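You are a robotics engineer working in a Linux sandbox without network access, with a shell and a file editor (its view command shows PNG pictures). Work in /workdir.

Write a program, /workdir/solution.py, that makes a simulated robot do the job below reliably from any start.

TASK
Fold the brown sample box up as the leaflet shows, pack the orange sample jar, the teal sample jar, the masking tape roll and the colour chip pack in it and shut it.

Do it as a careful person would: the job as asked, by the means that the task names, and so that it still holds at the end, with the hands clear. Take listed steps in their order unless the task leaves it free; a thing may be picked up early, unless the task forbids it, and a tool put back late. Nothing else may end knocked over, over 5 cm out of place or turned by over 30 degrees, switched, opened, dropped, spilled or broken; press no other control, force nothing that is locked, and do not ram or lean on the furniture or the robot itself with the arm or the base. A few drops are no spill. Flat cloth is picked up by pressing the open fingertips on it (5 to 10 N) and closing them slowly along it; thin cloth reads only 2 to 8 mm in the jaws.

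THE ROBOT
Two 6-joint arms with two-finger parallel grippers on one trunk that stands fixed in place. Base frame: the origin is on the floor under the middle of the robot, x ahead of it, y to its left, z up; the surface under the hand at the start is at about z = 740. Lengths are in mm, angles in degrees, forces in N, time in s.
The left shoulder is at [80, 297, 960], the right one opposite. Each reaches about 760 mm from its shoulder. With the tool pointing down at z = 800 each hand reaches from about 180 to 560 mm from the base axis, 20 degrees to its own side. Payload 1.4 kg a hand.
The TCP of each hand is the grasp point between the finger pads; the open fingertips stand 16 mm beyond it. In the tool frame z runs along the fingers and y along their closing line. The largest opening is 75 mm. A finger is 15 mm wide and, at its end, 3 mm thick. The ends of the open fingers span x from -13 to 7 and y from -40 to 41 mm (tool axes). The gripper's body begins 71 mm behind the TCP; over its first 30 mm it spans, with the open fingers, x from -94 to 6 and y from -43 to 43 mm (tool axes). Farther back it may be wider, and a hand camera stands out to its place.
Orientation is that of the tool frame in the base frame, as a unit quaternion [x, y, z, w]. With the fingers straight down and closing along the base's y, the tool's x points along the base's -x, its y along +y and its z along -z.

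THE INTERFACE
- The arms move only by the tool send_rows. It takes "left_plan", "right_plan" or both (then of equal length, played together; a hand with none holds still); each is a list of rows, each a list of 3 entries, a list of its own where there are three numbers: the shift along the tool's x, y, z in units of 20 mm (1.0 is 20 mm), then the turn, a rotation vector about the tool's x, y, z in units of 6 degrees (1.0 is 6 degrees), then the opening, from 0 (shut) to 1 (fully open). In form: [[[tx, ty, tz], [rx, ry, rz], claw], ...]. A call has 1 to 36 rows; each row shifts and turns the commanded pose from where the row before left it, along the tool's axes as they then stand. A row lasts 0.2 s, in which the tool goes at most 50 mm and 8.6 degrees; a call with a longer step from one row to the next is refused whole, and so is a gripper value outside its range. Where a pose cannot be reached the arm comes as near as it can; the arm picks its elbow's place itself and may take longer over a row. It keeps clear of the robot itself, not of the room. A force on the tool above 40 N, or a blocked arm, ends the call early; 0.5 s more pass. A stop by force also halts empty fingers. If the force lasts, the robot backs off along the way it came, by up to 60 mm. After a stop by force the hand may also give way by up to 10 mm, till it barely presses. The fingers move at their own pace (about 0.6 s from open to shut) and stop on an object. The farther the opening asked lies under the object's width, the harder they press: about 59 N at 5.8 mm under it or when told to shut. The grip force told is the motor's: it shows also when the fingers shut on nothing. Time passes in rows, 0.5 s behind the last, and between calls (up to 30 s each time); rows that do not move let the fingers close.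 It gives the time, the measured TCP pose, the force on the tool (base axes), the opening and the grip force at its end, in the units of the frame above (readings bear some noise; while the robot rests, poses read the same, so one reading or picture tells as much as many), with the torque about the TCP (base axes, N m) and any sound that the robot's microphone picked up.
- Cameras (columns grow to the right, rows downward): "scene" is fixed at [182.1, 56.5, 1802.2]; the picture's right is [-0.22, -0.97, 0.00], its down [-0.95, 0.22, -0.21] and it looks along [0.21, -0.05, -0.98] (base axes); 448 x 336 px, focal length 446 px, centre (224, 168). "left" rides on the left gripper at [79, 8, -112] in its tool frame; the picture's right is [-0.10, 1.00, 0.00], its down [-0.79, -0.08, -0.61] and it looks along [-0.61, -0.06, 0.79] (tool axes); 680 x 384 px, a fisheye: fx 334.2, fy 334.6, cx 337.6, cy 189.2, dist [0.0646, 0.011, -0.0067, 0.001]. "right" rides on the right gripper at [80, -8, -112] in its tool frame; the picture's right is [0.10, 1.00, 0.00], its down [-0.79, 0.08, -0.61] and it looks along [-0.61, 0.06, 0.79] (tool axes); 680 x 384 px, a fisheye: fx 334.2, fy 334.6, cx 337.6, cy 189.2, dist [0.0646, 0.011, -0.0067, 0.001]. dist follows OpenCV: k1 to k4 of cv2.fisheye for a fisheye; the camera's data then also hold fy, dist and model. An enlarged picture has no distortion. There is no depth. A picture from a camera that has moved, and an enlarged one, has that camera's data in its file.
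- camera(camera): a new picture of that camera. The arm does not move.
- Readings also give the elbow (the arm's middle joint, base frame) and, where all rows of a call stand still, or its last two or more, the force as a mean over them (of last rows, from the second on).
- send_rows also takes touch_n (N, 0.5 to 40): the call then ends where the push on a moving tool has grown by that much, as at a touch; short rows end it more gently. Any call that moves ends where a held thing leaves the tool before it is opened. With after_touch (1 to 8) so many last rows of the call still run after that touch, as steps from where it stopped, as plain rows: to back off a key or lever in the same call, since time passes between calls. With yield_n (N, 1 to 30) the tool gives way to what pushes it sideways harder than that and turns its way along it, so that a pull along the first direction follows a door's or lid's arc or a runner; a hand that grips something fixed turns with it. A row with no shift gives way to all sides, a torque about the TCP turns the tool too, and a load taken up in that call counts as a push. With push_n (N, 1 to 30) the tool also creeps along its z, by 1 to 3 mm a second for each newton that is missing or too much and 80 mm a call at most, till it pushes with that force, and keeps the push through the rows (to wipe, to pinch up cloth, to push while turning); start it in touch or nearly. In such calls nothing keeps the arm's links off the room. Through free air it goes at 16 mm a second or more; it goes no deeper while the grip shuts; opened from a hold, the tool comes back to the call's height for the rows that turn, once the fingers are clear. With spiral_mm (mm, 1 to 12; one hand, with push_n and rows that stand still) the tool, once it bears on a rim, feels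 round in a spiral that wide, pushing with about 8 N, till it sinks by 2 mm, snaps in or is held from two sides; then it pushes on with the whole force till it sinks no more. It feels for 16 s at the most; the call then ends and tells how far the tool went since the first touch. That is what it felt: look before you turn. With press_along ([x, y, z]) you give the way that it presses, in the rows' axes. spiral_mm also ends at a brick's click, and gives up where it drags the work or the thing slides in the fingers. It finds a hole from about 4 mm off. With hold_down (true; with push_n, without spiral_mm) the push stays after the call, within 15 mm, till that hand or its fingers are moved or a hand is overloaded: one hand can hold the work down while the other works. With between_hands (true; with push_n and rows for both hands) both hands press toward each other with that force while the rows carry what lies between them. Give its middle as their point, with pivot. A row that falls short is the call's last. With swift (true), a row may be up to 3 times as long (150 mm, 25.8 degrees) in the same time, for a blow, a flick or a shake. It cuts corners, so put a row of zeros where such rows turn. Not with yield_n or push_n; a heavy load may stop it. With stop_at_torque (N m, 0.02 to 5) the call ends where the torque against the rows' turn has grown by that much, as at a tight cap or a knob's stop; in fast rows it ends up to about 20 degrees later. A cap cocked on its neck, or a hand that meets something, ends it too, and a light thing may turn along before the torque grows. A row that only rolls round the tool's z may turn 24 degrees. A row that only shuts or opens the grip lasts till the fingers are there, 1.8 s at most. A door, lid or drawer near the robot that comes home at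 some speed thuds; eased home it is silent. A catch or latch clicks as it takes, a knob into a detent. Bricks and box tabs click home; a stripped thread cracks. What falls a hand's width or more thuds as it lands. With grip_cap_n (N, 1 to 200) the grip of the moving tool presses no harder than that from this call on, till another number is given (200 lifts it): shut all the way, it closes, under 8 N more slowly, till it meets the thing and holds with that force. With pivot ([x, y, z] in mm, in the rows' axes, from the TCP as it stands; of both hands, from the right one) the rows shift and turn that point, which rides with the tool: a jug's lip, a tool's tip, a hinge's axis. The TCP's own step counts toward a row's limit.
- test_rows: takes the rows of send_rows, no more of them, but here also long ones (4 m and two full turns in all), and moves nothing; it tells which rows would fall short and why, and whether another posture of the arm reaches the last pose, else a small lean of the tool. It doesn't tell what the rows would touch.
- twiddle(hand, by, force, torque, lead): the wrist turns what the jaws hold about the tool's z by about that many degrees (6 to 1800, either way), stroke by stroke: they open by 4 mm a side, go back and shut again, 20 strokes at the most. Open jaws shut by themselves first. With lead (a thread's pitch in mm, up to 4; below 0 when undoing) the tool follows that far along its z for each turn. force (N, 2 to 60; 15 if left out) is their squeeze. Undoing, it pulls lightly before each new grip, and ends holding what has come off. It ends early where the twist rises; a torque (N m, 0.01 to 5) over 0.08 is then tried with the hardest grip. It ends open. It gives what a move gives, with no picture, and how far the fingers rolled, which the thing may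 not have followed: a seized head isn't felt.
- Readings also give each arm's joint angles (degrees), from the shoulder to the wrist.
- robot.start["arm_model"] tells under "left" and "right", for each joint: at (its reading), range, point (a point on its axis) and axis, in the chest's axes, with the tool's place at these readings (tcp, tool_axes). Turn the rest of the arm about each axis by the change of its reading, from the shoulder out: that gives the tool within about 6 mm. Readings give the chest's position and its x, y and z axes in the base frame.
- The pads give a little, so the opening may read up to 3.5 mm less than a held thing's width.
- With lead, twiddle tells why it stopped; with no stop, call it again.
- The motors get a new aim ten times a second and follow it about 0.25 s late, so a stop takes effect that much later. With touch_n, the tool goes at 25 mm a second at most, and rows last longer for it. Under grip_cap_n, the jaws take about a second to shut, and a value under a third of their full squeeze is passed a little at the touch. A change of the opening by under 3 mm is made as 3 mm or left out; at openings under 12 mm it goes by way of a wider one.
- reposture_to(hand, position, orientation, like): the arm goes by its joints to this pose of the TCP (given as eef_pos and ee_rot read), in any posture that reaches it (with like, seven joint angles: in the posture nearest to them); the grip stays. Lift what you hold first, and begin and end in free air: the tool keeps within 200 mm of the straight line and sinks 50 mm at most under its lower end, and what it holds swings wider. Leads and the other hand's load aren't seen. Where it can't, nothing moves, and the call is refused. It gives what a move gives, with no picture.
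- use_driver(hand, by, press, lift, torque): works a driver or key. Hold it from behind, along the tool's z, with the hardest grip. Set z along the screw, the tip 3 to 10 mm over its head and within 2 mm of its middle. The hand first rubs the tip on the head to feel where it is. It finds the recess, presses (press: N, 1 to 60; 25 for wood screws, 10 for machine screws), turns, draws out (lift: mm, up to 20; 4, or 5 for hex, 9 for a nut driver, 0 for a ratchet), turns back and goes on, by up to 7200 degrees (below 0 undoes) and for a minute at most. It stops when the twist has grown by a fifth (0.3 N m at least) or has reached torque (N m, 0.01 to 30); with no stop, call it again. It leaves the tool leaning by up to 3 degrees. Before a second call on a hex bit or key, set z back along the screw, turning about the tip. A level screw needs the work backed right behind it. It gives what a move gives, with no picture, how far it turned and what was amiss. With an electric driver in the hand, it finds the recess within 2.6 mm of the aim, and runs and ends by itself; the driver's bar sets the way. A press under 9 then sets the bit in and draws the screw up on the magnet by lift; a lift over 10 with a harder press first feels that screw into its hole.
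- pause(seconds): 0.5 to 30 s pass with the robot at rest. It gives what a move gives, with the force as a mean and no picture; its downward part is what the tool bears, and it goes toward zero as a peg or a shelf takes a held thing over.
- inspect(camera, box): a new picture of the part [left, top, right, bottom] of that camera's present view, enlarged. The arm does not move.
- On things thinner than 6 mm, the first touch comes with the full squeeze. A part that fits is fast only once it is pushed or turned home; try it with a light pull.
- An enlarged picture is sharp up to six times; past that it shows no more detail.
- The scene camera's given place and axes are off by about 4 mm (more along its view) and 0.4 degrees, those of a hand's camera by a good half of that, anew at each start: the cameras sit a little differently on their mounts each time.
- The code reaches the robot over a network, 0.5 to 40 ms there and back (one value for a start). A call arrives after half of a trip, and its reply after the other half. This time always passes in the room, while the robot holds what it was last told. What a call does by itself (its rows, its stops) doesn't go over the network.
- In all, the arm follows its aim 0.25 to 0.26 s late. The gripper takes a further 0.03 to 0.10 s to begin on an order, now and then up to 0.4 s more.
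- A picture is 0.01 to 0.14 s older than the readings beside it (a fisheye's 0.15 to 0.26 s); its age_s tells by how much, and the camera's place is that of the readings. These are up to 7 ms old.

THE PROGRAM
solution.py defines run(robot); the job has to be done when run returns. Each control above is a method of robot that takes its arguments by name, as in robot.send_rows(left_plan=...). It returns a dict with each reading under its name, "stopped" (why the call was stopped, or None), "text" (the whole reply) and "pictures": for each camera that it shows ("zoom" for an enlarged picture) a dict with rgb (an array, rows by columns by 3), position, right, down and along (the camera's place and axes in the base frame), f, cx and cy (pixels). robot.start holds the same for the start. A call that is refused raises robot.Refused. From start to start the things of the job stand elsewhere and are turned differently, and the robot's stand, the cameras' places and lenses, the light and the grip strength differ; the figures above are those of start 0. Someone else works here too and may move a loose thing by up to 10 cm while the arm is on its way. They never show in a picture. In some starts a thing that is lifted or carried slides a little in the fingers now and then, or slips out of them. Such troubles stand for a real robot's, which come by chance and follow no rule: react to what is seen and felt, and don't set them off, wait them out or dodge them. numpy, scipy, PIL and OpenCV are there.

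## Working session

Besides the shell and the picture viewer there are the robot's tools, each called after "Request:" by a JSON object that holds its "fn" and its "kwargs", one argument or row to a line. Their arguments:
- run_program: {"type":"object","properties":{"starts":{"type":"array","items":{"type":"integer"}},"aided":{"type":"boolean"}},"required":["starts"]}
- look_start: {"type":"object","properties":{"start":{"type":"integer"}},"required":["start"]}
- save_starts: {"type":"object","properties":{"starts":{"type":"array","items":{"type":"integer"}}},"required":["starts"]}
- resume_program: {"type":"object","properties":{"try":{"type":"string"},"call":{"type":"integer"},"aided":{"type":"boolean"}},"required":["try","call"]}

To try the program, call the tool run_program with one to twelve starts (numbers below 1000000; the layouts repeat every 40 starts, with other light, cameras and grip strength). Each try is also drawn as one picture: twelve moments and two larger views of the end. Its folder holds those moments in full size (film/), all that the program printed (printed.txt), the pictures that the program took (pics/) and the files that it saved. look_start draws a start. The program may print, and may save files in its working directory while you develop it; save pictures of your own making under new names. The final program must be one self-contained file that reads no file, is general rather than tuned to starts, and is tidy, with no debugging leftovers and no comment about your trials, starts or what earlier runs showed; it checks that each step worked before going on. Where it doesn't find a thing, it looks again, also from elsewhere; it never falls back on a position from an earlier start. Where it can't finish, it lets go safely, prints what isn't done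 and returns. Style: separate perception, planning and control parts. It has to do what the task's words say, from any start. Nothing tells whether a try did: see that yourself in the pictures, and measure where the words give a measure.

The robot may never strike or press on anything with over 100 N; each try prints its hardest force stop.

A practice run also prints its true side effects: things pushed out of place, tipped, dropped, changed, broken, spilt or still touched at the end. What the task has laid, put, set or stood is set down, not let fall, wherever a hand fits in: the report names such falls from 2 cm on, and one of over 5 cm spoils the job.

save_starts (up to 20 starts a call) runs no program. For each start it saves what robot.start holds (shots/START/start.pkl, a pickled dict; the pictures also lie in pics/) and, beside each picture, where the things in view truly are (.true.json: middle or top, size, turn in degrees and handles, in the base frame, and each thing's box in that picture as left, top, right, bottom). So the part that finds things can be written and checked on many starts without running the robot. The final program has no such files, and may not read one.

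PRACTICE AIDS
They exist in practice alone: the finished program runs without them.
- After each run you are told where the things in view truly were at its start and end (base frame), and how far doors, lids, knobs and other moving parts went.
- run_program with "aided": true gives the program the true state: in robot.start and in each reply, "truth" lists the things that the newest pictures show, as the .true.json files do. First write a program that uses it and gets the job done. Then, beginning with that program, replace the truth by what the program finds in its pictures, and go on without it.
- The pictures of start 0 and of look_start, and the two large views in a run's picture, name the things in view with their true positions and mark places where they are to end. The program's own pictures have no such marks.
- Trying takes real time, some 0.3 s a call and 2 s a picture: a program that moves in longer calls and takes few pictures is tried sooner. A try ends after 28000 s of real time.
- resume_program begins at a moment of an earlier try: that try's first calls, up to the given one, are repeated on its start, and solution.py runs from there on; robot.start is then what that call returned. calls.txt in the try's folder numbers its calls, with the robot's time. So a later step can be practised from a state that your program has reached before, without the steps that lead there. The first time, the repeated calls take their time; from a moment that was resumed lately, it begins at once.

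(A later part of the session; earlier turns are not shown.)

Request:
{"fn": "resume_program", "kwargs": {
  "try": "106_start338",
  "call": 393,
  "aided": true
}}

```text
start 338: the program ran to its end; ended at 1177 s after 175 calls; force stops 0; side effects: none; picture: runs/108_start338/film.png
truly, at the start (base frame, mm): brown sample box middle [348.0, -145.0, 741.0], turned -151.0 degrees; orange sample jar middle [351.0, 206.0, 759.0], turned -87.0 degrees; brown sample box inside top [349.0, -147.0, 743.0], turned -151.0 degrees; teal sample jar middle [354.0, 130.0, 759.0], turned -87.0 degrees; masking tape roll middle [441.0, 208.0, 753.0], turned -177.0 degrees; colour chip pack middle [444.0, 132.0, 753.0], turned -87.0 degrees; brown sample box front wall middle [294.0, -46.0, 741.0], turned to -0.0 degrees (shut 90.0, open 0.0); brown sample box wall top middle [279.0, -20.0, 741.0], turned to 0.0 degrees (shut 90.0, open 0.0); brown sample box right front ear middle [190.0, -103.0, 741.0], turned to -0.0 degrees (shut 90.0, open 0.0); brown sample box inner wall middle [265.0, 6.0, 741.0], turned to 0.0 degrees (shut 90.0, open 0.0); brown sample box right side middle [244.0, -202.0, 741.0], turned to 0.0 degrees (shut 90.0, open 0.0); folded teal t-shirt middle [414.0, 428.0, 792.0], turned -90.0 degrees; brown sample box left front ear middle [397.0, 10.0, 741.0], turned to -0.0 degrees (shut 90.0, open 0.0); folded teal t-shirt middle [427.0, 427.0, 771.0], turned -89.0 degrees; brown sample box left side middle [452.0, -88.0, 741.0], turned to 0.0 degrees (shut 90.0, open 0.0); folded teal t-shirt middle [418.0, 430.0, 750.0], turned -91.0 degrees
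truly, at the end (base frame, mm): brown sample box middle [433.0, -231.0, 791.0], turned 167.0 degrees; orange sample jar middle [351.0, 206.0, 759.0], turned -87.0 degrees; brown sample box inside top [433.0, -233.0, 791.0], turned 167.0 degrees; teal sample jar middle [354.0, 130.0, 759.0], turned -87.0 degrees; masking tape roll middle [441.0, 208.0, 753.0], turned -177.0 degrees; colour chip pack middle [444.0, 132.0, 753.0], turned -87.0 degrees; brown sample box right back ear middle [353.0, -300.0, 765.0], turned to 86.7 degrees (shut 90.0, open 0.0); brown sample box right side middle [340.0, -225.0, 813.0], turned to 89.0 degrees (shut 90.0, open 0.0); brown sample box right lid wing middle [302.0, -415.0, 762.0], turned to 93.3 degrees (shut 90.0, open 0.0); brown sample box back wall middle [411.0, -326.0, 741.0], turned to 35.0 degrees (shut 90.0, open 0.0); brown sample box right front ear middle [384.0, -166.0, 861.0], turned to 89.6 degrees (shut 90.0, open 0.0); brown sample box wall top middle [442.0, -194.0, 883.0], turned to 85.9 degrees (shut 90.0, open 0.0); brown sample box lid middle [386.0, -432.0, 742.0], turned to 0.0 degrees (shut 90.0, open 0.0); brown sample box left back ear middle [475.0, -329.0, 764.0], turned to 84.8 degrees (shut 90.0, open 0.0); brown sample box inner wall middle [444.0, -183.0, 859.0], turned to 93.3 degrees (shut 90.0, open 0.0); brown sample box front wall middle [446.0, -177.0, 863.0], turned to 89.5 degrees (shut 90.0, open 0.0)
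truly, parts that move: brown sample box front wall turns from 90 (shut) to 0 (open) degrees: -0 at the start, -0.2 to 90.7 on the way, 89.5 at the end; brown sample box wall top turns from 90 (shut) to 0 (open) degrees: 0 at the start, -0.4 to 88.3 on the way, 85.9 at the end; brown sample box right front ear turns from 90 (shut) to 0 (open) degrees: -0 at the start, -27.9 to 145.3 on the way, 89.6 at the end; brown sample box inner wall turns from 90 (shut) to 0 (open) degrees: 0 at the start, 0 to 124.1 on the way, 93.3 at the end; brown sample box right side turns from 90 (shut) to 0 (open) degrees: 0 at the start, 0 to 146.5 on the way, 89 at the end; brown sample box left front ear turns from 90 (shut) to 0 (open) degrees: -0 at the start, -28.3 to 144.8 on the way, 89.6 at the end; brown sample box left side turns from 90 (shut) to 0 (open) degrees: 0 at the start, 0 to 148.3 on the way, 89.2 at the end; brown sample box right back ear turns from 90 (shut) to 0 (open) degrees: 0 at the start, -27.9 to 148.1 on the way, 86.7 at the end
```

```bash
cd /workdir && cat runs/108_start338/dev.txt | cut -c1-170
```

```text
393-404 carry [ 450. -190.  -10.] room 44 cost 0 al 0.84/132 [-0.7  0.7 -0.1 -0.4] 
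407  see 0.91   [ 451. -195.  -11.] err [ 2. -4. -2.] near 88/89 far 89/89
411  see 0.95   [ 451. -199.  -10.] err [ 2. -8. -1.] 
411-419 hold room 25 cost 0 al 0.96/315 [-0.3  2.2 -1.4 -0. ] 
422  see 0.90   [ 448. -199.  -10.] err [-1. -7. -1.] lid -2/-0 flap -1/0 back 2/-1
422-426 push_lid room 11 cost 2 al 0.74/168 [-6.2  1.3 -7.9  0.2] 
440  see 0.88   [ 453. -200.  -10.] err [ 0. -7. -1.] back 39/38 lid 2/3 flap 1/1
== CK 441 t 924 next fold_wings real 854
441-454 rock room 27 cost 0 al 0.88/129 [-1.2  3.4 -0.3 -0.2] 
457  see 0.91  R [ 450. -203.  -11.] err [ 4. 15. -1.] back 39/39 lid 2/3
457-471 carry [ 450. -210.  -20.] room 44 cost 0 al 0.85/129 [ 0.3  0.4 -0.2  0.1] 
474  see 0.89  R [ 449. -214.  -21.] err [ 5.  9. -2.] near 87/89 far 90/89 back 37/38 lid 2/2
474-487 crease far wing (24, 6.5) room 29 cost 0 al 0.95/106 [-1.4  0.7 -1.8  0.3] 
491  see 0.89  R [ 432. -216.  -14.] err [ 3. 12. -1.] fw 18/18 back 36/37 lid 0/0
494  see+ 0.96  R [ 430. -217.  -14.] err [ 1. 11. -1.] fw 19/18 back 36/37 lid 1/0
494-509 stand far wing 149 room 16 cost 0 al 0.98/79 [-1.2  1.6 -1.2  0.4] 
512  see 0.84  R [ 444. -221.  -14.] err [ 1. 10. -1.] fw 91/90 back 35/36 lid 0/0
== CK 513 t 1055 next fold_wings real 994
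513-527 crease near wing (24, 6.5) room 12 cost 0 al 0.94/106 [-1.3  0.6 -1.2 -0.5] 
530  see 0.94  R [ 449. -219.  -14.] err [ 5. 11. -1.] nw 23/22 back 36/36 lid -0/0
530-547 stand near wing 149 room 12 cost 7 al 0.97/122 [-2.8 -3.1 -1.1  0.1] 
550  see 0.84  R [ 436. -221.  -14.] err [ 3. 10. -1.] nw 68/71 back 34/35 lid 0/0
550-563 overfold near wing 149 room 11 cost 2 al 0.85/123 [-0.6 -1.9 -1.5 -0. ] 
566  see 0.87  R [ 435. -222.  -14.] err [ 2.  9. -1.] nw 91/93 back 34/35 lid 0/0
== CK 567 t 1176 next fold_wings real 1124
== CK 568 t 1177 next fold_flap real 1124
cpu 22 real 1124
```

View /workdir/runs/108_start338/film.png

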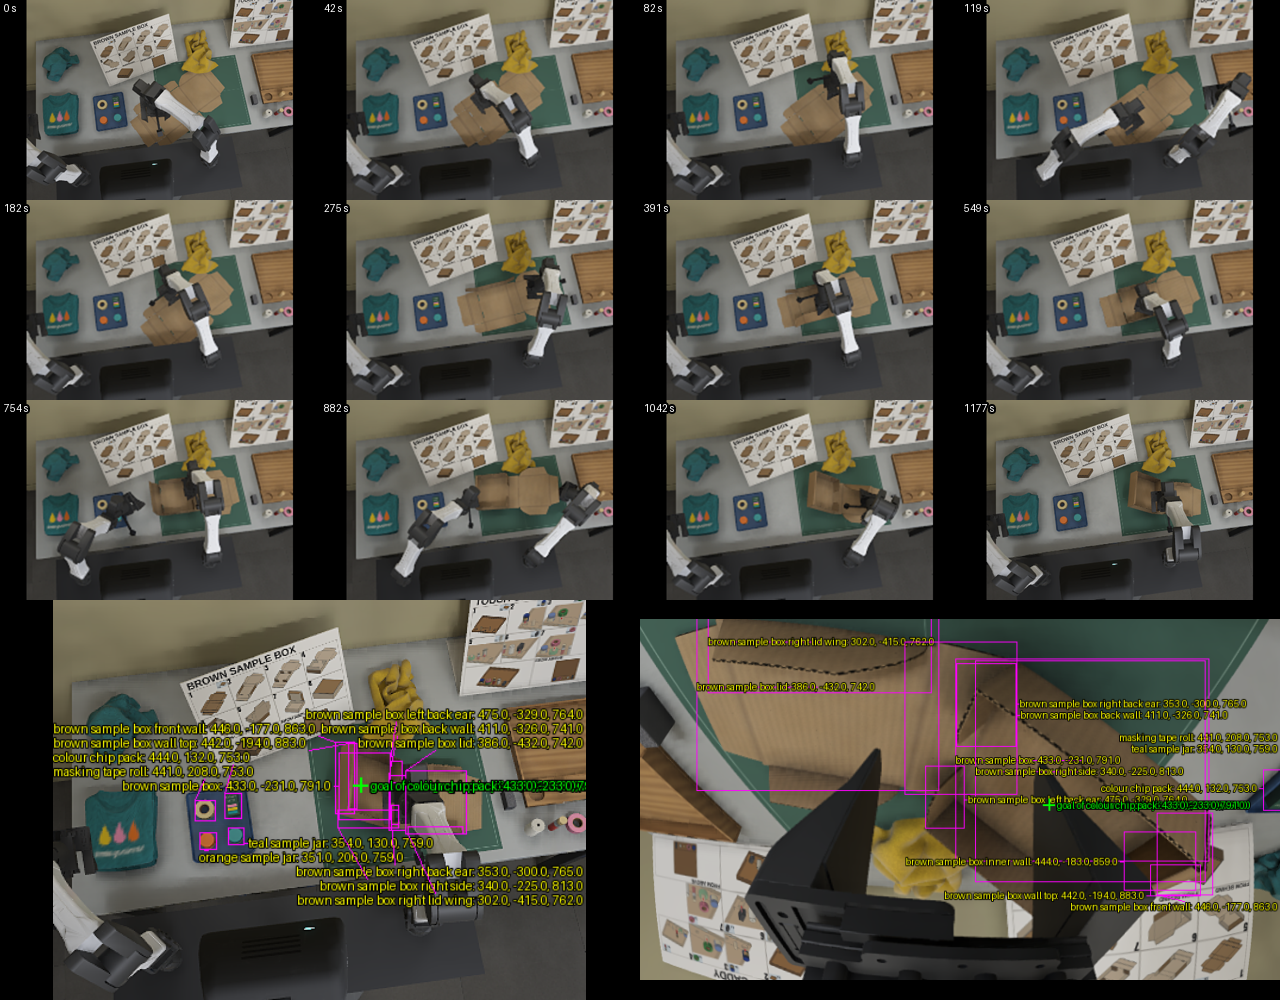

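```bash
cd /workdir && ls && wc -l fin/*.py && cat m.sh
```

```text
__pycache__
b.sh
build.sh
dev
exp
fin
fin_064
fin_067
fin_080
fin_085
fin_087
fin_089
fin_092
fin_095
fin_097
fin_098
fin_099
fin_100
fin_105
fin_107
m.sh
pics
runs
shots
solution.py
solution_099.py
solution_100.py
solution_105.py
solution_107.py
src
start0
tmp
tools
   196 fin/a_geometry.py
   169 fin/b_model.py
   530 fin/c_vision.py
   243 fin/d_control.py
   621 fin/e_planning.py
   590 fin/f_job.py
  2349 total
#!/bin/bash
# m.sh [final] | m.sh 'python statements appended after the hook' [files]
cd /workdir
if [ "$1" = final ]; then cat fin/*.py > solution.py; else s="$1"; shift; (cat fin/*.py dev/hook.py "$@"; echo "$s") > solution.py; fi
python3 -m py_compile solution.py
```

```bash
cd /workdir && cat fin/f_job.py
```

```text
# ---------------------------------------------------------------- the job

ROUGH_TURNS = ((0, 0, 0), (55, 0, 20), (-55, 0, -20), (0, -25, 0), (0, 20, 0))
FINE_TURNS = ((0, 0, 35), (0, 0, -35), (90, 0, -30), (-90, 0, 30), (90, 15, 20), (-90, 15, -20), (20, -20, 0))
FRONT_EAR_TRIES = ((80, 146), (80, 146), (80, 149), (80, 152), (75, None))
BACK_EAR_TRIES = ((84.5, 147), (84.5, 150), (84, 153), (84, 155), (81, None))


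class Job:
    def __init__(self, robot):
        self.rig = Rig(robot)
        self.arms = self.rig.arms
        self.box = self.table = None
        self.things = things_to_pack()

    # ------------------------------------------------------------ moving and looking

    def other(self, hand):
        return self.arms['left' if hand == 'right' else 'right']

    def go(self, hand, T, jaws=OPEN):
        """Takes a hand through free air to a pose; false if it was stopped on the way."""
        arm = self.arms[hand]
        self.rig.anchor(hand)
        try:
            self.rig.perform(hand, route(arm, self.box, T, None if arm.load else jaws))
        except Stopped:
            self.withdraw(hand)
            return False
        self.rig.anchor(hand)
        return True

    def park(self, hand):
        if gap(self.arms[hand].goal.T, PARK[hand])[0] > 30:
            self.go(hand, PARK[hand])

    def withdraw(self, hand):
        """Stops pressing, lets go of the box and backs away."""
        arm = self.arms[hand]
        for aside in (0, 30, 30):
            T = arm.at
            with contextlib.suppress(Stopped):
                return self.rig.perform(hand, Move(T, lead=0, jaws=None if arm.load else min(arm.width + 20, OPEN)),
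                                        Move(eased(hand, pose(30 * Z + aside * SIDE[hand] * Y) @ T @ pose(-40 * Z)), stride=15))
        raise Failure(f'the {hand} hand is caught')

    def rating(self, plan):
        return plan.rating(self.arms[plan.hand].calibration.offset)

    def best(self, plans):
        return max(plans, key=self.rating)

    def act(self, planner, *arguments, shares=(0.55, 0.47, 0.4)):
        """Carries out the best of a planner's plans, after a last look from where it begins, and gives it if that worked.

        `shares` are those of the box's marks that have to show in that look, try by try.
        """
        for least in shares:
            plan = self.best(planner(self.box, *arguments))
            hand, arm = plan.hand, self.arms[plan.hand]
            if plan.room(arm.calibration.offset) < -2:
                raise Failure(f'the {hand} arm cannot reach the box where it lies')
            if plan.shortfall > 9:
                break
            if self.go(hand, plan.steps[0].T, plan.steps[0].jaws):
                fit = Sight(self.rig.look(hand)).align(self.box)
                if len(fit.found) < 20:
                    return self.carry_out(plan)
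                if fit.share() > least:
                    plan.shift(fit.box.B @ inv(self.box.B))
                    return self.carry_out(plan)
            if least == shares[-1] or not self.observe(hand):
                break
        return None

    def carry_out(self, plan):
        try:
            self.rig.perform(plan.hand, *plan.moves)
        except Stopped:
            self.withdraw(plan.hand)
            return None
        self.box = self.box.changed(**plan.outcome)
        return plan

    def work(self, forecast, planner, *arguments):
        """Acts, after moving the box if it lies badly for that."""
        self.make_room(lambda box: [planner(box, *arguments)], forecast)
        return self.act(planner, *arguments)

    def relocate(self, box):
        """Notes a new place of the box on the table, and so of the things that lie in it."""
        B = box_pose(*box.place)
        for thing in self.things:
            if thing.T is not None and thing.lies_in(self.box):
                thing.T = B @ inv(self.box.B) @ thing.T
        self.box = self.box.changed(B)

    def observe(self, hand, *loose, **ranges):
        """Measures the box's place and its loose creases; after a picture that is unclear or surprises, also from elsewhere.

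        Only while the other hand holds the box may it stay unseen; then this gives false.
        """
        arm, used, earlier, seen, angles = self.arms[hand], [], [], [], {}
        held = self.other(hand).goal.wrench.any()
        loose = list(dict.fromkeys([*ranges, *loose, *['back', 'lid'] * self.box.rocked]))
        way = lambda T: unit(apply(T, arm.calibration.mount[:3, 3]) - self.box.at(0, 0))
        for attempt in range(5):
            if attempt == 2 and not earlier and not held:
                self.overlook()
            looks = plan_looks(arm, self.box, self.other(hand), loose)
            looks = [T for T in looks if all(way(T) @ way(U) < cos(25) for U in used)] or looks[attempt:]
            if not looks:
                break
            used.append(looks[0])
            self.go(hand, looks[0])
            sight = Sight(self.rig.look(hand))
            fit = sight.locate(self.box, loose, ranges, earlier, held)
            if fit.firm:
                steady = gap(fit.box.B, self.box.B)[1] < 5
                self.box = self.box.changed(rocked=fit.box.rocked)
                self.relocate(fit.box)
                earlier.append((sight, fit.box.B))
                seen.append([fit.box.angles[name] for name in ranges])
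                clear = {name: fit.box.angles[name] for name in loose if fit.spread(name) < 3 and fit.share(name) > 0.5}
                expected = (all(abs(fit.box.angles[name] - self.box.angles[name]) < 10 for name in ranges)
                            and all(name in clear for name in list(ranges)[:1]))
                angles.update({name: clear[name] for name in clear if expected or len(earlier) > 1 or name not in ranges})
                if steady and (expected or all(name in angles for name in ranges)) or len(earlier) == 3:
                    break
        if not earlier and not held:
            raise Failure('the box could not be made out')
        agreed = {name: np.median(values) for name, values in zip(ranges, zip(*seen)) if len(values) > 1 and np.ptp(values) < 8}
        self.box = self.box.changed(swings=(), **{**agreed, **angles})
        return bool(earlier)

    def overview(self):
        """The scene camera's picture with both hands out of the way."""
        for hand in SIDE:
            self.park(hand)
        return self.rig.look('scene')

    def overlook(self):
        """Finds the box anew with the scene camera."""
        sight = Sight(self.overview())
        self.relocate(sight.seek_place(sight.seek_place(self.box, 200, 50, 4), 15, 5, 1.5))

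    def calibrate(self, hand, turns, doubt):
        """Looks at the flat blank with the wrist turned in several ways."""
        arm, views = self.arms[hand], []
        calibration = arm.calibration
        calibration.begin(self.box, doubt)
        for turn in turns:
            known = len(calibration.samples)
            for T in plan_looks(arm, self.box, self.other(hand), turns=[turn], heights=(100, 130) if known > 1 else (160,))[:1]:
                self.go(hand, T)
                views.append(self.rig.look(hand))
                if not known:
                    views[-1].balance(self.box)
                sight = Sight(views[-1])
                fit = sight.locate_flat(self.box, known < 2)
                if fit.share() < 0.6:
                    fit = sight.locate_flat(self.box, known >= 2)
                if fit.share() > 0.6:
                    if known > 2 and gap(fit.box.B, self.box.B)[0] > 20:
                        calibration.begin(fit.box, 20)
                    self.box = calibration.add(views[-1], fit)
                    arm.goal = Step(arm.at)
        return calibration.revise(views)

    def make_room(self, now, soon=lambda box: []):
        """Moves the box, if need be, to where the arms can do all that one forecast lists, and much of another."""
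        turnable = max(self.box.angles['near'], self.box.angles['far']) > 60
        for _ in range(3):
            B = choose_place(self.box, self.table, now(self.box), soon(self.box), self.arms, turnable)
            if B is None:
                return
            self.release('left')
            self.release('right', park=False)
            if self.act(plan_carry if turnable else plan_drag, B):
                self.relocate(Box(B))
            self.observe('right', 'near', 'far')

    def rest_on(self, name):
        """Rocks the box till a panel is on the table: with its back wall half up, it rests on that as well as on its base."""
        for tries_left in (3, 2, 1, 0):
            if self.box.rocked == ('back' in lineage(name)):
                return
            if tries_left:
                self.work(lambda box: [], plan_rock)
                self.observe('right', 'back', 'lid')
        raise Failure(f'the box would not rest with its {name} on the table')

    def release(self, hand, park=True):
        arm = self.arms[hand]
        if arm.at[2, 3] < TABLE + 75 or arm.goal.wrench.any():
            self.withdraw(hand)
        if park:
            self.park(hand)

    def let_go(self):
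        for hand in (*SIDE, *SIDE):
            with contextlib.suppress(Failure):
                self.release(hand)

    # ------------------------------------------------------------ the steps

    def draw_out(self):
        """If much of the cloth lies on the blank, the right hand holds it up while the left one slides the blank from under it."""
        over = self.table.cloth[self.box.covers(self.table.cloth)]
        B = choose_place(self.box, self.table, forecast_walls(self.box), [], self.arms, False) if len(over) * GRID ** 2 > 4500 else None
        if B is None or self.rating(self.best(plan_drag(self.box, B, 'left'))) < 0:
            return
        self.calibrate('left', ROUGH_TURNS, 2)
        self.park('left')
        for spot in over[np.argsort(np.linalg.norm(over - over.mean(0), axis=1))[[0, len(over) // 8, len(over) // 4]]]:
            lift = self.best(plan_lift_cloth(self.box, np.r_[spot, TABLE + CARD]))
            if self.go('right', lift.steps[0].T, lift.steps[0].jaws) and self.carry_out(lift) and self.arms['right'].width > 1:
                try:
                    if self.act(plan_drag, B, 'left'):
                        self.relocate(Box(B))
                    self.park('left')
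                finally:
                    self.rig.perform('right', *lift.later)
                return self.observe('right')

    def map_table(self, views, scenes):
        """Maps the table from the right hand's and the scene camera's pictures; if they do not suffice, the hand looks round."""
        arm = self.arms['right']
        for spot in ((0, 330), (0, 220), (-60, -250), (-60, 0)):
            with contextlib.suppress(Failure):
                return Table(arm.calibration.revise(views) + scenes)
            for yaw in (0, 60):
                T = look_pose(arm, self.box, self.box.at(*spot), (yaw, 0, 0), (220, 160))
                if T is not None and self.go('right', T):
                    views.append(self.rig.look('right'))
        return Table(views + scenes)

    def survey(self):
        self.box = find_blank(self.rig.scene)
        self.park('left')
        views = self.calibrate('right', ROUGH_TURNS, 12)
        if len(self.arms['right'].calibration.samples) < 3:
            self.box = find_blank(self.overview())
            views += self.calibrate('right', ROUGH_TURNS, 12)
        scene = self.overview()
        scene.balance(self.box)
        self.rig.scene.cast = scene.cast
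        self.table = self.map_table(views, [self.rig.scene, scene])
        self.draw_out()
        self.make_room(forecast_walls, lambda box: [plan_crease(box, 'near')])
        self.calibrate('right', FINE_TURNS, 5)
        self.table = self.map_table(views, [self.rig.scene, scene])
        self.park('right')
        self.calibrate('left', ROUGH_TURNS + FINE_TURNS[:4], 2)
        self.park('left')
        if min(len(arm.calibration.samples) for arm in self.arms.values()) < 4:
            raise Failure('the blank could not be made out')
        self.observe('right')

    def stand(self, forecast, name, least, held):
        """Folds a panel that lies on the table until it rests at an angle."""
        pinches = itertools.cycle(PINCHES)
        for _ in range(10):
            angle = self.box.angles[name]
            if angle >= least:
                return
            self.rest_on(PANELS[name][0])
            if angle < 12:
                self.work(forecast, plan_crease, name, next(pinches))
            elif angle < 45 or held < 135:
                self.work(forecast, plan_stand, name, held)
            elif self.work(forecast, plan_overfold, name, held):
                held, least = held + 6, least - 1.5
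            self.observe('right', *branch(name), **{name: (-4, 112)})
        if self.box.angles[name] < least - 4:
            raise Failure(f'the {name} panel would not stay up')

    def fold_sides(self):
        for side in ('far', 'near'):
            self.stand(forecast_walls, side, 86, 148)

    def fold_ear(self, ear):
        """A back ear has to rest well in: if it juts out over the back wall's crease, it blocks that wall."""
        for least, held in BACK_EAR_TRIES if 'back' in ear else FRONT_EAR_TRIES:
            self.observe('right', *branch(PANELS[ear][0]), **{ear: (-44, 120)})
            if self.box.angles[ear] >= least:
                return
            if held:
                self.work(forecast_ears, plan_ear, ear, held)
        raise Failure(f'the {ear} would not stay in')

    def fold_ears(self):
        self.stand(forecast_ears, 'inner', 12, 43)
        for ear in EARS:
            self.fold_ear(ear)

    def pinned(self, planner, *arguments):
        """The left hand acts while the right one holds the box down."""
        self.park('right')
        self.observe('left')
        self.park('left')
        return self.act(plan_pin) and self.act(planner, *arguments)

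    def press_home(self, held):
        """The right hand presses the doubled wall down. If the left one holds it, that lets it slide into the slots."""
        self.release('right', park=False)
        lock = self.act(plan_lock, shares=(0.5,))
        if not lock:
            return
        with contextlib.suppress(Stopped):
            for index in range(1, 4):
                if held:
                    self.rig.perform('left', held.later[index])
                self.rig.perform('right', lock.later[index])
                if held:
                    self.rig.perform('left', held.later[0])
                if self.rig.clicks >= 2:
                    break
                self.rig.perform('right', lock.later[0])
            self.rig.perform('right', lock.later[-1])

    def fold_front(self):
        """Raises the front wall, rolls it over the ears and presses it till both of its tabs have clicked."""
        for radius in (76, 68, 84, 72, 80, 64, 76):
            if self.box.angles['front'] < 38:
                self.make_room(lambda box: [plan_pin(box), plan_raise_front(box)], forecast_front)
                self.pinned(plan_raise_front, radius)
            elif self.box.angles['front'] < 80 or self.box.angles['inner'] < 150:
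                self.make_room(forecast_front)
                held = self.pinned(plan_roll_over)
                if held:
                    self.press_home(held)
            else:
                self.make_room(lambda box: [plan_lock(box)])
                self.press_home(None)
            self.release('right', park=False)
            self.release('left')
            if self.rig.clicks >= 2:
                self.box = self.box.changed(**DOUBLED)
                return self.observe('right')
            self.observe('right', *EARS[:2], front=(0, 68), inner=(0, 136))
        raise Failure('the front wall did not lock')

    def raise_back(self):
        """Creases the back wall up to the ears; till the lid is shut, it springs half way back."""
        for _ in range(4):
            self.rest_on('base')
            self.make_room(forecast_lid)
            self.park('right')
            self.observe('left')
            hold = self.act(plan_hold)
            if hold and self.arms['left'].width > 4:
                self.observe('right', 'lid', 'flap', 'back')
                push = self.act(plan_push_lid)
                if push:
                    self.swing_lid(hold, push)
            self.release('left')
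            self.observe('right', 'flap', back=(0, 80), lid=(-5, 40))
            if self.box.angles['back'] > 33:
                return
            if self.box.angles['back'] < 21:
                for ear in EARS[2:]:
                    self.fold_ear(ear)
        raise Failure('the back wall would not stay up')

    def swing_lid(self, hold, push):
        """The left hand tips the box so that the right one gets under the lid, and then holds it down against that hand's push."""
        self.box = self.box.changed(back=40)
        try:
            self.rig.perform('left', hold.later[0])
            self.rig.perform('right', push.later[0])
            self.rig.perform('left', *hold.later[1:])
            self.rig.perform('right', *push.later[1:])
        except Stopped:
            self.withdraw('right')

    def fold_wings(self):
        for wing in ('far wing', 'near wing'):
            self.stand(forecast_wings, wing, 86.5, 149)

    def fold_flap(self):
        self.stand(forecast_wings, 'flap', 48, 100)

    def notice(self, hand, things, middle, reach):
        """Takes a picture from where a hand is, notes where it shows things, and gives those."""
        view, seen = self.rig.look(hand), []
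        for thing in things:
            merit, T = seek_thing(view, thing, self.box, middle, reach)
            if merit > 0.55:
                thing.T = T
                seen.append(thing)
        return seen

    def find(self, thing):
        """Looks for a thing where it was last, on the tray, in the box, and where the scene camera suggests."""
        tray = np.r_[self.table.tray.mean(0), TABLE]
        places = [tray, self.box.at(0, 0)] if thing.T is None else [thing.T[:3, 3], tray, self.box.at(0, 0)]
        for yaw in (0, 70, -70):
            for place in places:
                poses = ((hand, look_pose(arm, self.box, place, (yaw, 0, 0), (150, 100, 200))) for hand, arm in self.arms.items())
                for hand, T in itertools.islice(((hand, T) for hand, T in poses if T is not None), 1):
                    self.park(self.other(hand).hand)
                    self.go(hand, T)
                    if thing in self.notice(hand, [each for each in self.things if each is thing or each.T is None], place, 160):
                        return
            places = [seek_thing(self.overview(), thing, self.box, (tray + self.box.at(0, 0)) / 2, 330)[1][:3, 3], *places[:3]]
        raise Failure(f'the {thing.name} was not found')

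    def grips(self, thing):
        """The best plan to pick a thing up for each hand and pitch."""
        others = [other for other in self.things if other is not thing]
        return {(hand, pitch): self.best(plan_pick(self.box, self.table, hand, thing, pitch, others))
                for hand in SIDE for pitch in PITCHES}

    def forecast_packing(self, box, things):
        for thing in things:
            ratings = {grip: self.rating(plan) for grip, plan in self.grips(thing).items()}
            yield [plan for (hand, pitch), rating in ratings.items() if rating >= min(3, max(ratings.values()))
                   for plan in plan_place(box, hand, thing, pitch, ())]

    def transfer(self, thing):
        """Picks a thing up, unless it is no longer where it was, and sets it down in the box; true if it is still in sight.

        The hands see places a little differently, so one that is already over the thing is favoured.
        """
        others, grips, seen = [other for other in self.things if other is not thing], self.grips(thing), thing.T
        placing = lambda hand, pitch: self.best(plan_place(self.box, hand, thing, pitch, others))
        favour = {hand: 6 * (gap(arm.at, seen)[0] < 125) for hand, arm in self.arms.items()}
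        hand, pitch = max(grips, key=lambda grip: min(self.rating(grips[grip]), self.rating(placing(*grip))) + favour[grip[0]])
        arm, plan = self.arms[hand], grips[hand, pitch]
        self.park(self.other(hand).hand)
        if not (self.go(hand, plan.steps[0].T, plan.steps[0].jaws) and self.notice(hand, [thing], seen[:3, 3], 50)):
            return False
        plan.shift(thing.T @ inv(seen))
        if max(gap(seen, thing.T)) > 25 or plan.room(arm.calibration.offset) < -4:
            return True
        if not self.carry_out(plan):
            return False
        if not EMPTY < arm.width < thing.width + 1.5:
            self.withdraw(hand)
            return False
        arm.load, thing.fell = thing, False
        try:
            self.rig.perform(hand, *plan.later)
            for _ in range(3):
                placed = arm.load and self.act(plan_place, hand, thing, pitch, others)
                if placed:
                    self.relocate(placed.box)
        except (Dropped, Stopped):
            pass
        finally:
            if arm.load:
                self.go(hand, plan.steps[0].T)
                self.rig.perform(hand, *set_down(thing, plan.steps[2].T)[1:])
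        thing.T = pose([*apply(arm.at, TIP * Z)[:2], TABLE + CARD])
        return bool(self.notice(hand, [thing], thing.T[:3, 3], 60))

    def packed(self, thing):
        """A thing that fell into the box still has to be set down in its spot, if the fingers fit round it."""
        return thing.lies_in(self.box) and not (thing.fell and max(map(self.rating, self.grips(thing).values())) > 0)

    def pack(self):
        self.rest_on('base')
        for thing in self.things:
            if thing.T is None:
                self.find(thing)
        for index, thing in enumerate(self.things):
            for _ in range(5):
                if self.packed(thing):
                    break
                self.make_room(lambda box: self.forecast_packing(box, self.things[index:]))
                if not self.transfer(thing):
                    self.find(thing)
        self.park('left')
        self.observe('right')
        self.notice('right', self.things, self.box.at(0, 0), 80)
        for thing in self.things:
            if not thing.lies_in(self.box):
                raise Failure(f'the {thing.name} could not be put in the box')

    def watch_wedge(self):
        """Gives the left fingertips' place in the box's frame, as that hand's camera shows it."""
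        fit = Sight(self.rig.look('left')).locate(self.box, ['lid', 'flap'], {'lid': (50, 86), 'flap': (40, 115)})
        if fit.share() < 0.4:
            raise Stopped('the tuck flap could not be made out')
        self.box = fit.box
        return apply(inv(fit.box.B) @ self.arms['left'].at, TIP * Z)

    def tuck_flap(self):
        """With the lid held ajar, the left hand bends the tuck flap in and comes down on top of the front wall."""
        frame, aim, force = self.box, np.array([125, 66.0]), 0
        self.rig.perform('left', Move(wedge(frame, 143, 70)))
        for _ in range(10):
            self.rig.perform('left', Move(wedge(frame, *aim, force), stride=6))
            _, v, z = self.watch_wedge()
            if v < 78.5:
                return self.rig.perform('left', Move(wedge(frame, aim[0], aim[1] + 55 - z, force + 1, 4), lead=0))
            ahead = np.clip(v - 88, min(v - 76, 12), 22) * (z > 60 or v > 112)
            aim += [-ahead, 64 - z]
            force = np.interp(v - ahead, (76, 105), (4, 0))
        raise Stopped('the tuck flap would not go in')

    def dip_flap(self, dips):
        """Presses the lid till the tuck flap has slid down the left fingers into the box."""
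        for dip in dips:
            self.rig.perform('right', dip)
            if self.arms['right'].lag < 3:
                return
        raise Stopped('the tuck flap would not slide down')

    def close_lid(self, left, right):
        """The left hand is the box's backstop and the flap's guide while the right one folds the lid down."""
        arm, (steady, *dips, press, leave, reopen) = self.arms['left'], right.later
        if self.arms['right'].lag > 7:
            return self.rig.perform('right', reopen)
        self.rig.perform('right', steady)
        self.box, v = left.box.changed(back=90, lid=90 - AJAR), left.box.B[:3, 1]
        stop = arm.goal
        self.rig.perform('left', Move(stop.T, lead=0), Move(pose(35 * v + 10 * Z) @ stop.T))
        try:
            self.tuck_flap()
            self.dip_flap(dips)
        except Stopped:
            self.rig.perform('left', Move(wedge(left.box, 143, 70), Step(pose(35 * v + 10 * Z) @ stop.T, stop.jaws), stop, stride=12))
            return self.rig.perform('right', reopen)
        T = arm.at
        self.rig.perform('left', Move(pose(8 * v + 8 * Z) @ T, pose(25 * v + 50 * Z) @ T, stride=6))
        self.rig.perform('right', press, leave)

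    def spread_sides(self):
        """A side that leans in keeps the lid's wing from passing it."""
        for side in ('far', 'near'):
            self.act(plan_spread, side)
        self.observe('right', 'near', 'far')

    def shut(self):
        """Only the tuck flap's grip on the front wall keeps the lid down, so a lid that stays nearly shut needs just a push."""
        for attempt in range(5):
            if self.box.angles['flap'] < 30:
                raise Failure('the tuck flap was bent back')
            nearly = self.box.opening < 18
            if nearly:
                self.act(plan_press_lid)
            else:
                self.make_room(forecast_closing)
                if attempt:
                    self.spread_sides()
                self.park('right')
                left = self.act(plan_backstop)
                right = left and self.act(plan_lower_lid)
                if right:
                    with contextlib.suppress(Stopped):
                        self.close_lid(left, right)
                    self.box = self.box.changed(**SHUT)
            self.box = self.box.changed(swings=LID_SWINGS)
            self.let_go()
            self.observe('right', back=(30, 94), lid=(0, 100), flap=(-6, 94))
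            if self.box.opening < (8 if nearly else 2) and self.box.angles['flap'] > 30:
                return
        raise Failure('the lid would not stay shut')

    def steps(self):
        return [(self.survey, 'finding the blank'), (self.fold_sides, 'folding the sides up'),
                (self.fold_ears, 'folding the ears in'), (self.fold_front, 'locking the front wall'),
                (self.raise_back, 'raising the back wall'), (self.fold_wings, 'folding the wings'),
                (self.fold_flap, 'folding the tuck flap'), (self.pack, 'packing the things'), (self.shut, 'shutting the lid')]

    def attempt(self, step):
        """Does a step; if it fails, lets go and takes it up again from what the pictures then show."""
        for _ in range(2):
            with contextlib.suppress(Failure):
                return step()
            self.let_go()
            if self.table:
                self.observe('right', *(name for name in HINGES if name != 'top'))
        step()


def run(robot):
    job = Job(robot)
    steps = job.steps()
    for index, (step, _) in enumerate(steps):
        try:
            job.attempt(step)
        except Failure as failure:
            print(f'Stopped because {failure}. Not done: ' + ', '.join(name for _, name in steps[index:]) + '.')
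            break
    job.let_go()
```

```bash
cd /workdir && ./m.sh "STOP=None" && cat dev/hook.py && grep "== CK" runs/108_start338/printed.txt runs/108_start338/dev.txt | tail -5
```

```text
# ======================= DEV HOOK (not part of the final program)
import pickle, glob, os, time, traceback
np.set_printoptions(precision=1, suppress=True, linewidth=220)
import builtins
def print(*a):
    line = ' '.join(str(x) for x in a)
    open('dev.txt', 'a').write(line + '\n')
    if LOUD or line.startswith(('FAILED', 'Traceback', 'NO CHECK', 'Stopped')): builtins.print(line)
LOUD = False
TRUTH = {}; CALLS = [0]; LOG = []; NOW = [0.0]; CUR = {}; FITS = []
_NAMES = {'right side': 'near', 'left side': 'far', 'front wall': 'front', 'wall top': 'top', 'inner wall': 'inner', 'back wall': 'back', 'lid': 'lid', 'tuck flap': 'flap'}
def myname(n): return _NAMES.get(n) or n.replace('right', 'near').replace('left', 'far').replace('lid wing', 'wing').replace('lid ', '')
def short(n): return ''.join(w[0] for w in n.split()) if ' ' in n else n
def true_angles(fresh=False):
    a = {myname(n): t['now'] for n, t in TRUTH.items() if 'now' in t and (not fresh or t['call'] == CALLS[0])}
    if 'inner' in a: a['TOP'] = a.pop('top', 0); a['inner'] += a['TOP']
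    return a
def peek(label=''):
    job = CUR['job']; r = job.rig.call('camera', camera='scene')
    print(CALLS[0], 'peek', label, ' '.join('%s %.0f' % (short(n), a) for n, a in true_angles().items() if abs(a) > 2.5 and 'back ear' not in n), np.array(Box(true_box()).place).round())
def true_box():
    b = TRUTH['brown sample box']; return box_pose(*b['centre'][:2], b['yaw'] - 180)
_call = Rig.call
def call(self, control, **a):
    CALLS[0] += 1
    r = _call(self, control, **a)
    NOW[0] = r.get('t', NOW[0])
    for t in r.get('truth', []):
        o = TRUTH.get(t['name'])
        if o and 'shirt' not in t['name'] and 'box' not in t['name'] and control == 'camera' and np.linalg.norm(np.subtract(o['centre'], t['centre'])) > 2.5: print('   **', CALLS[0], t['name'], o['centre'], t['centre'], t.get('tilt'))
    for t in r.get('truth', []): TRUTH[t['name'].replace('brown sample box ', '')] = dict(t, call=CALLS[0])
    if control in ('send_rows', 'reposture_to', 'pause'):
        for line in r['text'].split('\n'):
            if not line.startswith(('t:', 'left_', 'right_', 'chest', 'left joints', 'right joints', 'stops so far', 'force')) and line.strip():
                print('   !!', CALLS[0], line[:170].replace('; the commanded pose is now the measured one', ''))
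    LOG.append(dict(n=CALLS[0], control=control, t=NOW[0], text=r['text'], arms={h: dict(at=x.at, goal=x.goal.T, wrench=x.goal.wrench, width=x.width, aim=x.aim, read=x.read, force=r.get(h + '_ft_force')) for h, x in self.arms.items()}))
    return r
Rig.call = call
def freeze(o):
    if isinstance(o, dict): return {k: freeze(v) for k, v in o.items()}
    if isinstance(o, list): return [freeze(v) for v in o]
    if type(o).__name__ in globals() and hasattr(o, '__dict__') and not isinstance(o, type):
        return ('@', type(o).__name__, id(o), {k: freeze(v) for k, v in o.__dict__.items() if k != 'robot'})
    return o
def thaw(o, robot, seen):
    if isinstance(o, dict): return {k: thaw(v, robot, seen) for k, v in o.items()}
    if isinstance(o, list): return [thaw(v, robot, seen) for v in o]
    if isinstance(o, tuple) and len(o) == 4 and isinstance(o[0], str) and o[0] == '@':
        if o[2] not in seen:
            c = globals()[o[1]]; x = seen[o[2]] = c.__new__(c); x.__dict__.update(thaw(o[3], robot, seen))
            if o[1] == 'Rig': x.robot = robot
        return seen[o[2]]
    return o
def checkpoint(job, index):
    print('== CK', CALLS[0], 't %.0f' % NOW[0], 'next', job.steps()[index][0].__name__ if index < len(job.steps()) else 'end', 'real %.0f' % (time.time() - T0))
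    pickle.dump((freeze(job), TRUTH, CALLS[0], index), open('ck_%.1f_%d.pkl' % (NOW[0], CALLS[0]), 'wb'))
_look = Rig.look
def look(self, hand):
    v = _look(self, hand); CUR['view'] = v; CUR['n'] = CALLS[0]
    return v
Rig.look = look
def remember(kind, args, fit=None):
    v = CUR['view']
    if KEEP:
        with open('fits.pkl', 'ab') as f: pickle.dump([dict(kind=kind, n=CUR['n'], view=freeze(v) if not FITS or FITS[-1] != CUR['n'] else None, args=freeze(list(args)), fit=freeze(fit), truth=(true_box(), true_angles()) if 'brown sample box' in TRUTH else None)], f)
    FITS.append(CUR['n'])
def errs(box):
    if 'brown sample box' not in TRUTH: return np.array(box.place)
    return np.array(box.place) - Box(true_box()).place
_locate = Sight.locate
def locate(self, box, loose, ranges, earlier=(), held=False):
    fit = _locate(self, box, loose, ranges, earlier, held); tr = true_angles(); remember('locate', (box, list(loose), dict(ranges)), fit)
    print(CALLS[0], ' see' + '+' * len(earlier), '%.2f' % fit.share(), '' if fit.firm else 'WEAK', 'R' * fit.box.rocked, np.array(fit.box.place).round(), 'err', errs(fit.box).round(),
          ' '.join('%s %.0f/%.0f' % (short(n), fit.box.angles[n], tr.get(n, np.nan)) + '?' * int(fit.spread(n) > 3 or fit.share(n) < 0.5) for n in loose))
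    return fit
Sight.locate = locate
_flat = Sight.locate_flat
def flat(self, box, wide):
    fit = _flat(self, box, wide); remember('flat', (box, wide), fit)
    E = inv(box.B) @ fit.box.B
    if fit.share() < 0.7 or VERBOSE: print(CALLS[0], ' flat' + 'W' * wide, '%.2f' % fit.share(), 'miss', E[:3, 3], rotvec(E[:3, :3]), 'sd', np.sqrt(np.diag(fit.covariance))[:6])
    return fit
Sight.locate_flat = flat
_align = Sight.align
def align(self, box):
    fit = _align(self, box)
    remember('align', (box,), fit); E = inv(box.B) @ fit.box.B
    CUR['align'] = 'al %.2f/%d %s' % (fit.share(), len(fit.found), np.r_[E[:3, 3], rotvec(E[:3, :3])[2]])
    if fit.share() <= 0.55: print(CALLS[0], CUR['align'])
    return fit
Sight.align = align
_cal = Job.calibrate
def cal(self, hand, *a):
    r = _cal(self, hand, *a); c = self.arms[hand].calibration
    print(CALLS[0], 'cal', hand, len(c.samples), c.numbers, 'cast', (100 * c.cast).round(), 'err', errs(self.box)); return r
Job.calibrate = cal
_act = Job.act
def act(self, planner, *a, **k):
    n = CALLS[0]; r = _act(self, planner, *a, **k); p = CUR['plan']
    print('%d-%d' % (n, CALLS[0]), planner.__name__[5:], *[np.array(Box(x).place).round() if isinstance(x, np.ndarray) and x.shape == (4, 4) else x for x in a if not hasattr(x, '__dict__') and not isinstance(x, list)], 'room %.0f cost %.0f' % (p.room(self.arms[p.hand].calibration.offset), p.cost + 2 * p.shortfall), CUR.get('align'), '' if r else 'STOPPED')
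    return r
Job.act = act
_notice = Job.notice
_seek = seek_thing
def seek_thing(view, thing, box, middle, reach):
    m, T = _seek(view, thing, box, middle, reach); t = TRUTH.get(thing.name)
    remember('thing', (thing, box, middle, reach), (m, T))
    print(CALLS[0], ' thing', thing.name[:6], '%.2f' % m, T[:2, 3].round(), t and T[:2, 3] - t['centre'][:2], t and t.get('tilt'), 'uv', apply(inv(box.B), T[:3, 3])[:2].round())
    return m, T
_carry_out = Job.carry_out
def carry_out(self, plan):
    r = _carry_out(self, plan)
    if plan.things or plan.later and len(plan.later) == 2: print(CALLS[0], ' did', plan.hand, 'rating %.0f' % self.rating(plan), 'tilt %.0f' % np.degrees(np.arccos(-plan.poses[0][2, 2])), 'w', self.arms[plan.hand].width)
    return r
Job.carry_out = carry_out
Box.flap_tip = lambda self: apply(inv(self.B) @ self.poses()['flap'], [0, PANELS['flap'][3][0][1], 0])
_watch = Job.watch_wedge
def watch(self):
    r = _watch(self); t = Box(true_box(), {k: x for k, x in true_angles().items() if k in HINGES}) if 'brown sample box' in TRUTH else self.box
    print('     flap', self.box.flap_tip()[1:], 'true', t.flap_tip()[1:], 'L', r, 'back %.0f' % t.angles['back'])
    return r
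Job.watch_wedge = watch
_dip = Job.dip_flap
def dip(self, dips):
    n = CALLS[0]
    try: _dip(self, dips)
    finally: print(CALLS[0], 'dips', (CALLS[0] - n) // 2, 'lag %.1f' % self.arms['right'].lag)
Job.dip_flap = dip
_fail = Failure.__init__
def fail(self, text):
    _fail(self, text)
    if type(self) is not Stopped: print(CALLS[0], 'RAISED', text)
Failure.__init__ = fail
_stand = Job.stand
def stand(self, forecast, name, *a):
    n = CALLS[0]; _stand(self, forecast, name, *a)
    if CALLS[0] > n and 'index' in CUR: self.rig.call('pause', seconds=0.5); checkpoint(self, CUR['index'])
Job.stand = stand
_best = Job.best
def best(self, plans):
    CUR['plan'] = _best(self, plans); return CUR['plan']
Job.best = best
_table = Table.__init__
def table(self, views):
    pickle.dump(freeze(views), open('table.pkl', 'wb'))
    _table(self, views); t = TRUTH.get('picking tray')
    print('table edge', self.edge, 'right', self.right, 'tray', self.tray.mean(0), np.linalg.norm(self.tray[1:3] - self.tray[:2], axis=1), t and t['centre'])
Table.__init__ = table
KEEP = True; VERBOSE = PROFILE = False; STOP = None; T0 = time.time(); EXTRA = None
def run(robot):
    first = 0
    if robot.start['t'] > 1:
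        files = [f for f in glob.glob('/workdir/runs/*/ck_%.1f_*.pkl' % robot.start['t'])]
        for f in sorted(files, key=os.path.getmtime)[::-1]:
            o, t, n, first = pickle.load(open(f, 'rb')); job = thaw(o, robot, {})
            if np.linalg.norm(job.arms['right'].read[:3, 3] - robot.start['right_eef_pos']) + np.linalg.norm(job.arms['left'].read[:3, 3] - robot.start['left_eef_pos']) < 3: break
        else: print('NO CHECKPOINT', robot.start['t'], files); return
        TRUTH.update(t); CALLS[0] = n
        for a in job.arms.values(): a.__dict__.setdefault('gain', 1.0)
        job.box.__dict__.setdefault('swings', ()); job.box.__dict__.setdefault('rocked', 0)
        if hasattr(job, 'scene'):
            job.rig.scene = job.__dict__.pop('scene'); job.rig.scene.cast = np.subtract(job.rig.scene.brown, BROWN)
            for a in job.arms.values(): a.calibration.casts = [np.subtract(b, BROWN) for b in a.calibration.browns]; a.view.cast = a.calibration.cast; a.grip = 0
    else:
        job = Job(robot)
        for t in robot.start.get('truth', []): TRUTH[t['name'].replace('brown sample box ', '')] = dict(t, call=0)
    CUR['job'] = job
    if PROFILE:
        import cProfile; prof = cProfile.Profile(time.process_time); prof.enable()
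    try:
        if EXTRA: return EXTRA(job)
        for index, (step, name) in list(enumerate(job.steps()))[first:]:
            if step.__name__ == STOP: break
            CUR['index'] = index
            job.attempt(step); job.rig.call('pause', seconds=0.5); checkpoint(job, index + 1)
    except Failure as e: print('FAILED in', step.__name__ if not EXTRA else 'extra', e)
    except Exception: print(traceback.format_exc()[-1200:])
    finally:
        try:
            if not EXTRA and STOP is None: job.let_go()
        finally:
            if PROFILE: prof.disable(); prof.dump_stats('prof.out')
            print('cpu %.0f real %.0f' % (time.process_time(), time.time() - T0))
            pickle.dump(LOG, open('log.pkl', 'wb'))
runs/108_start338/dev.txt:== CK 441 t 924 next fold_wings real 854
runs/108_start338/dev.txt:== CK 513 t 1055 next fold_wings real 994
runs/108_start338/dev.txt:== CK 567 t 1176 next fold_wings real 1124
runs/108_start338/dev.txt:== CK 568 t 1177 next fold_flap real 1124
```

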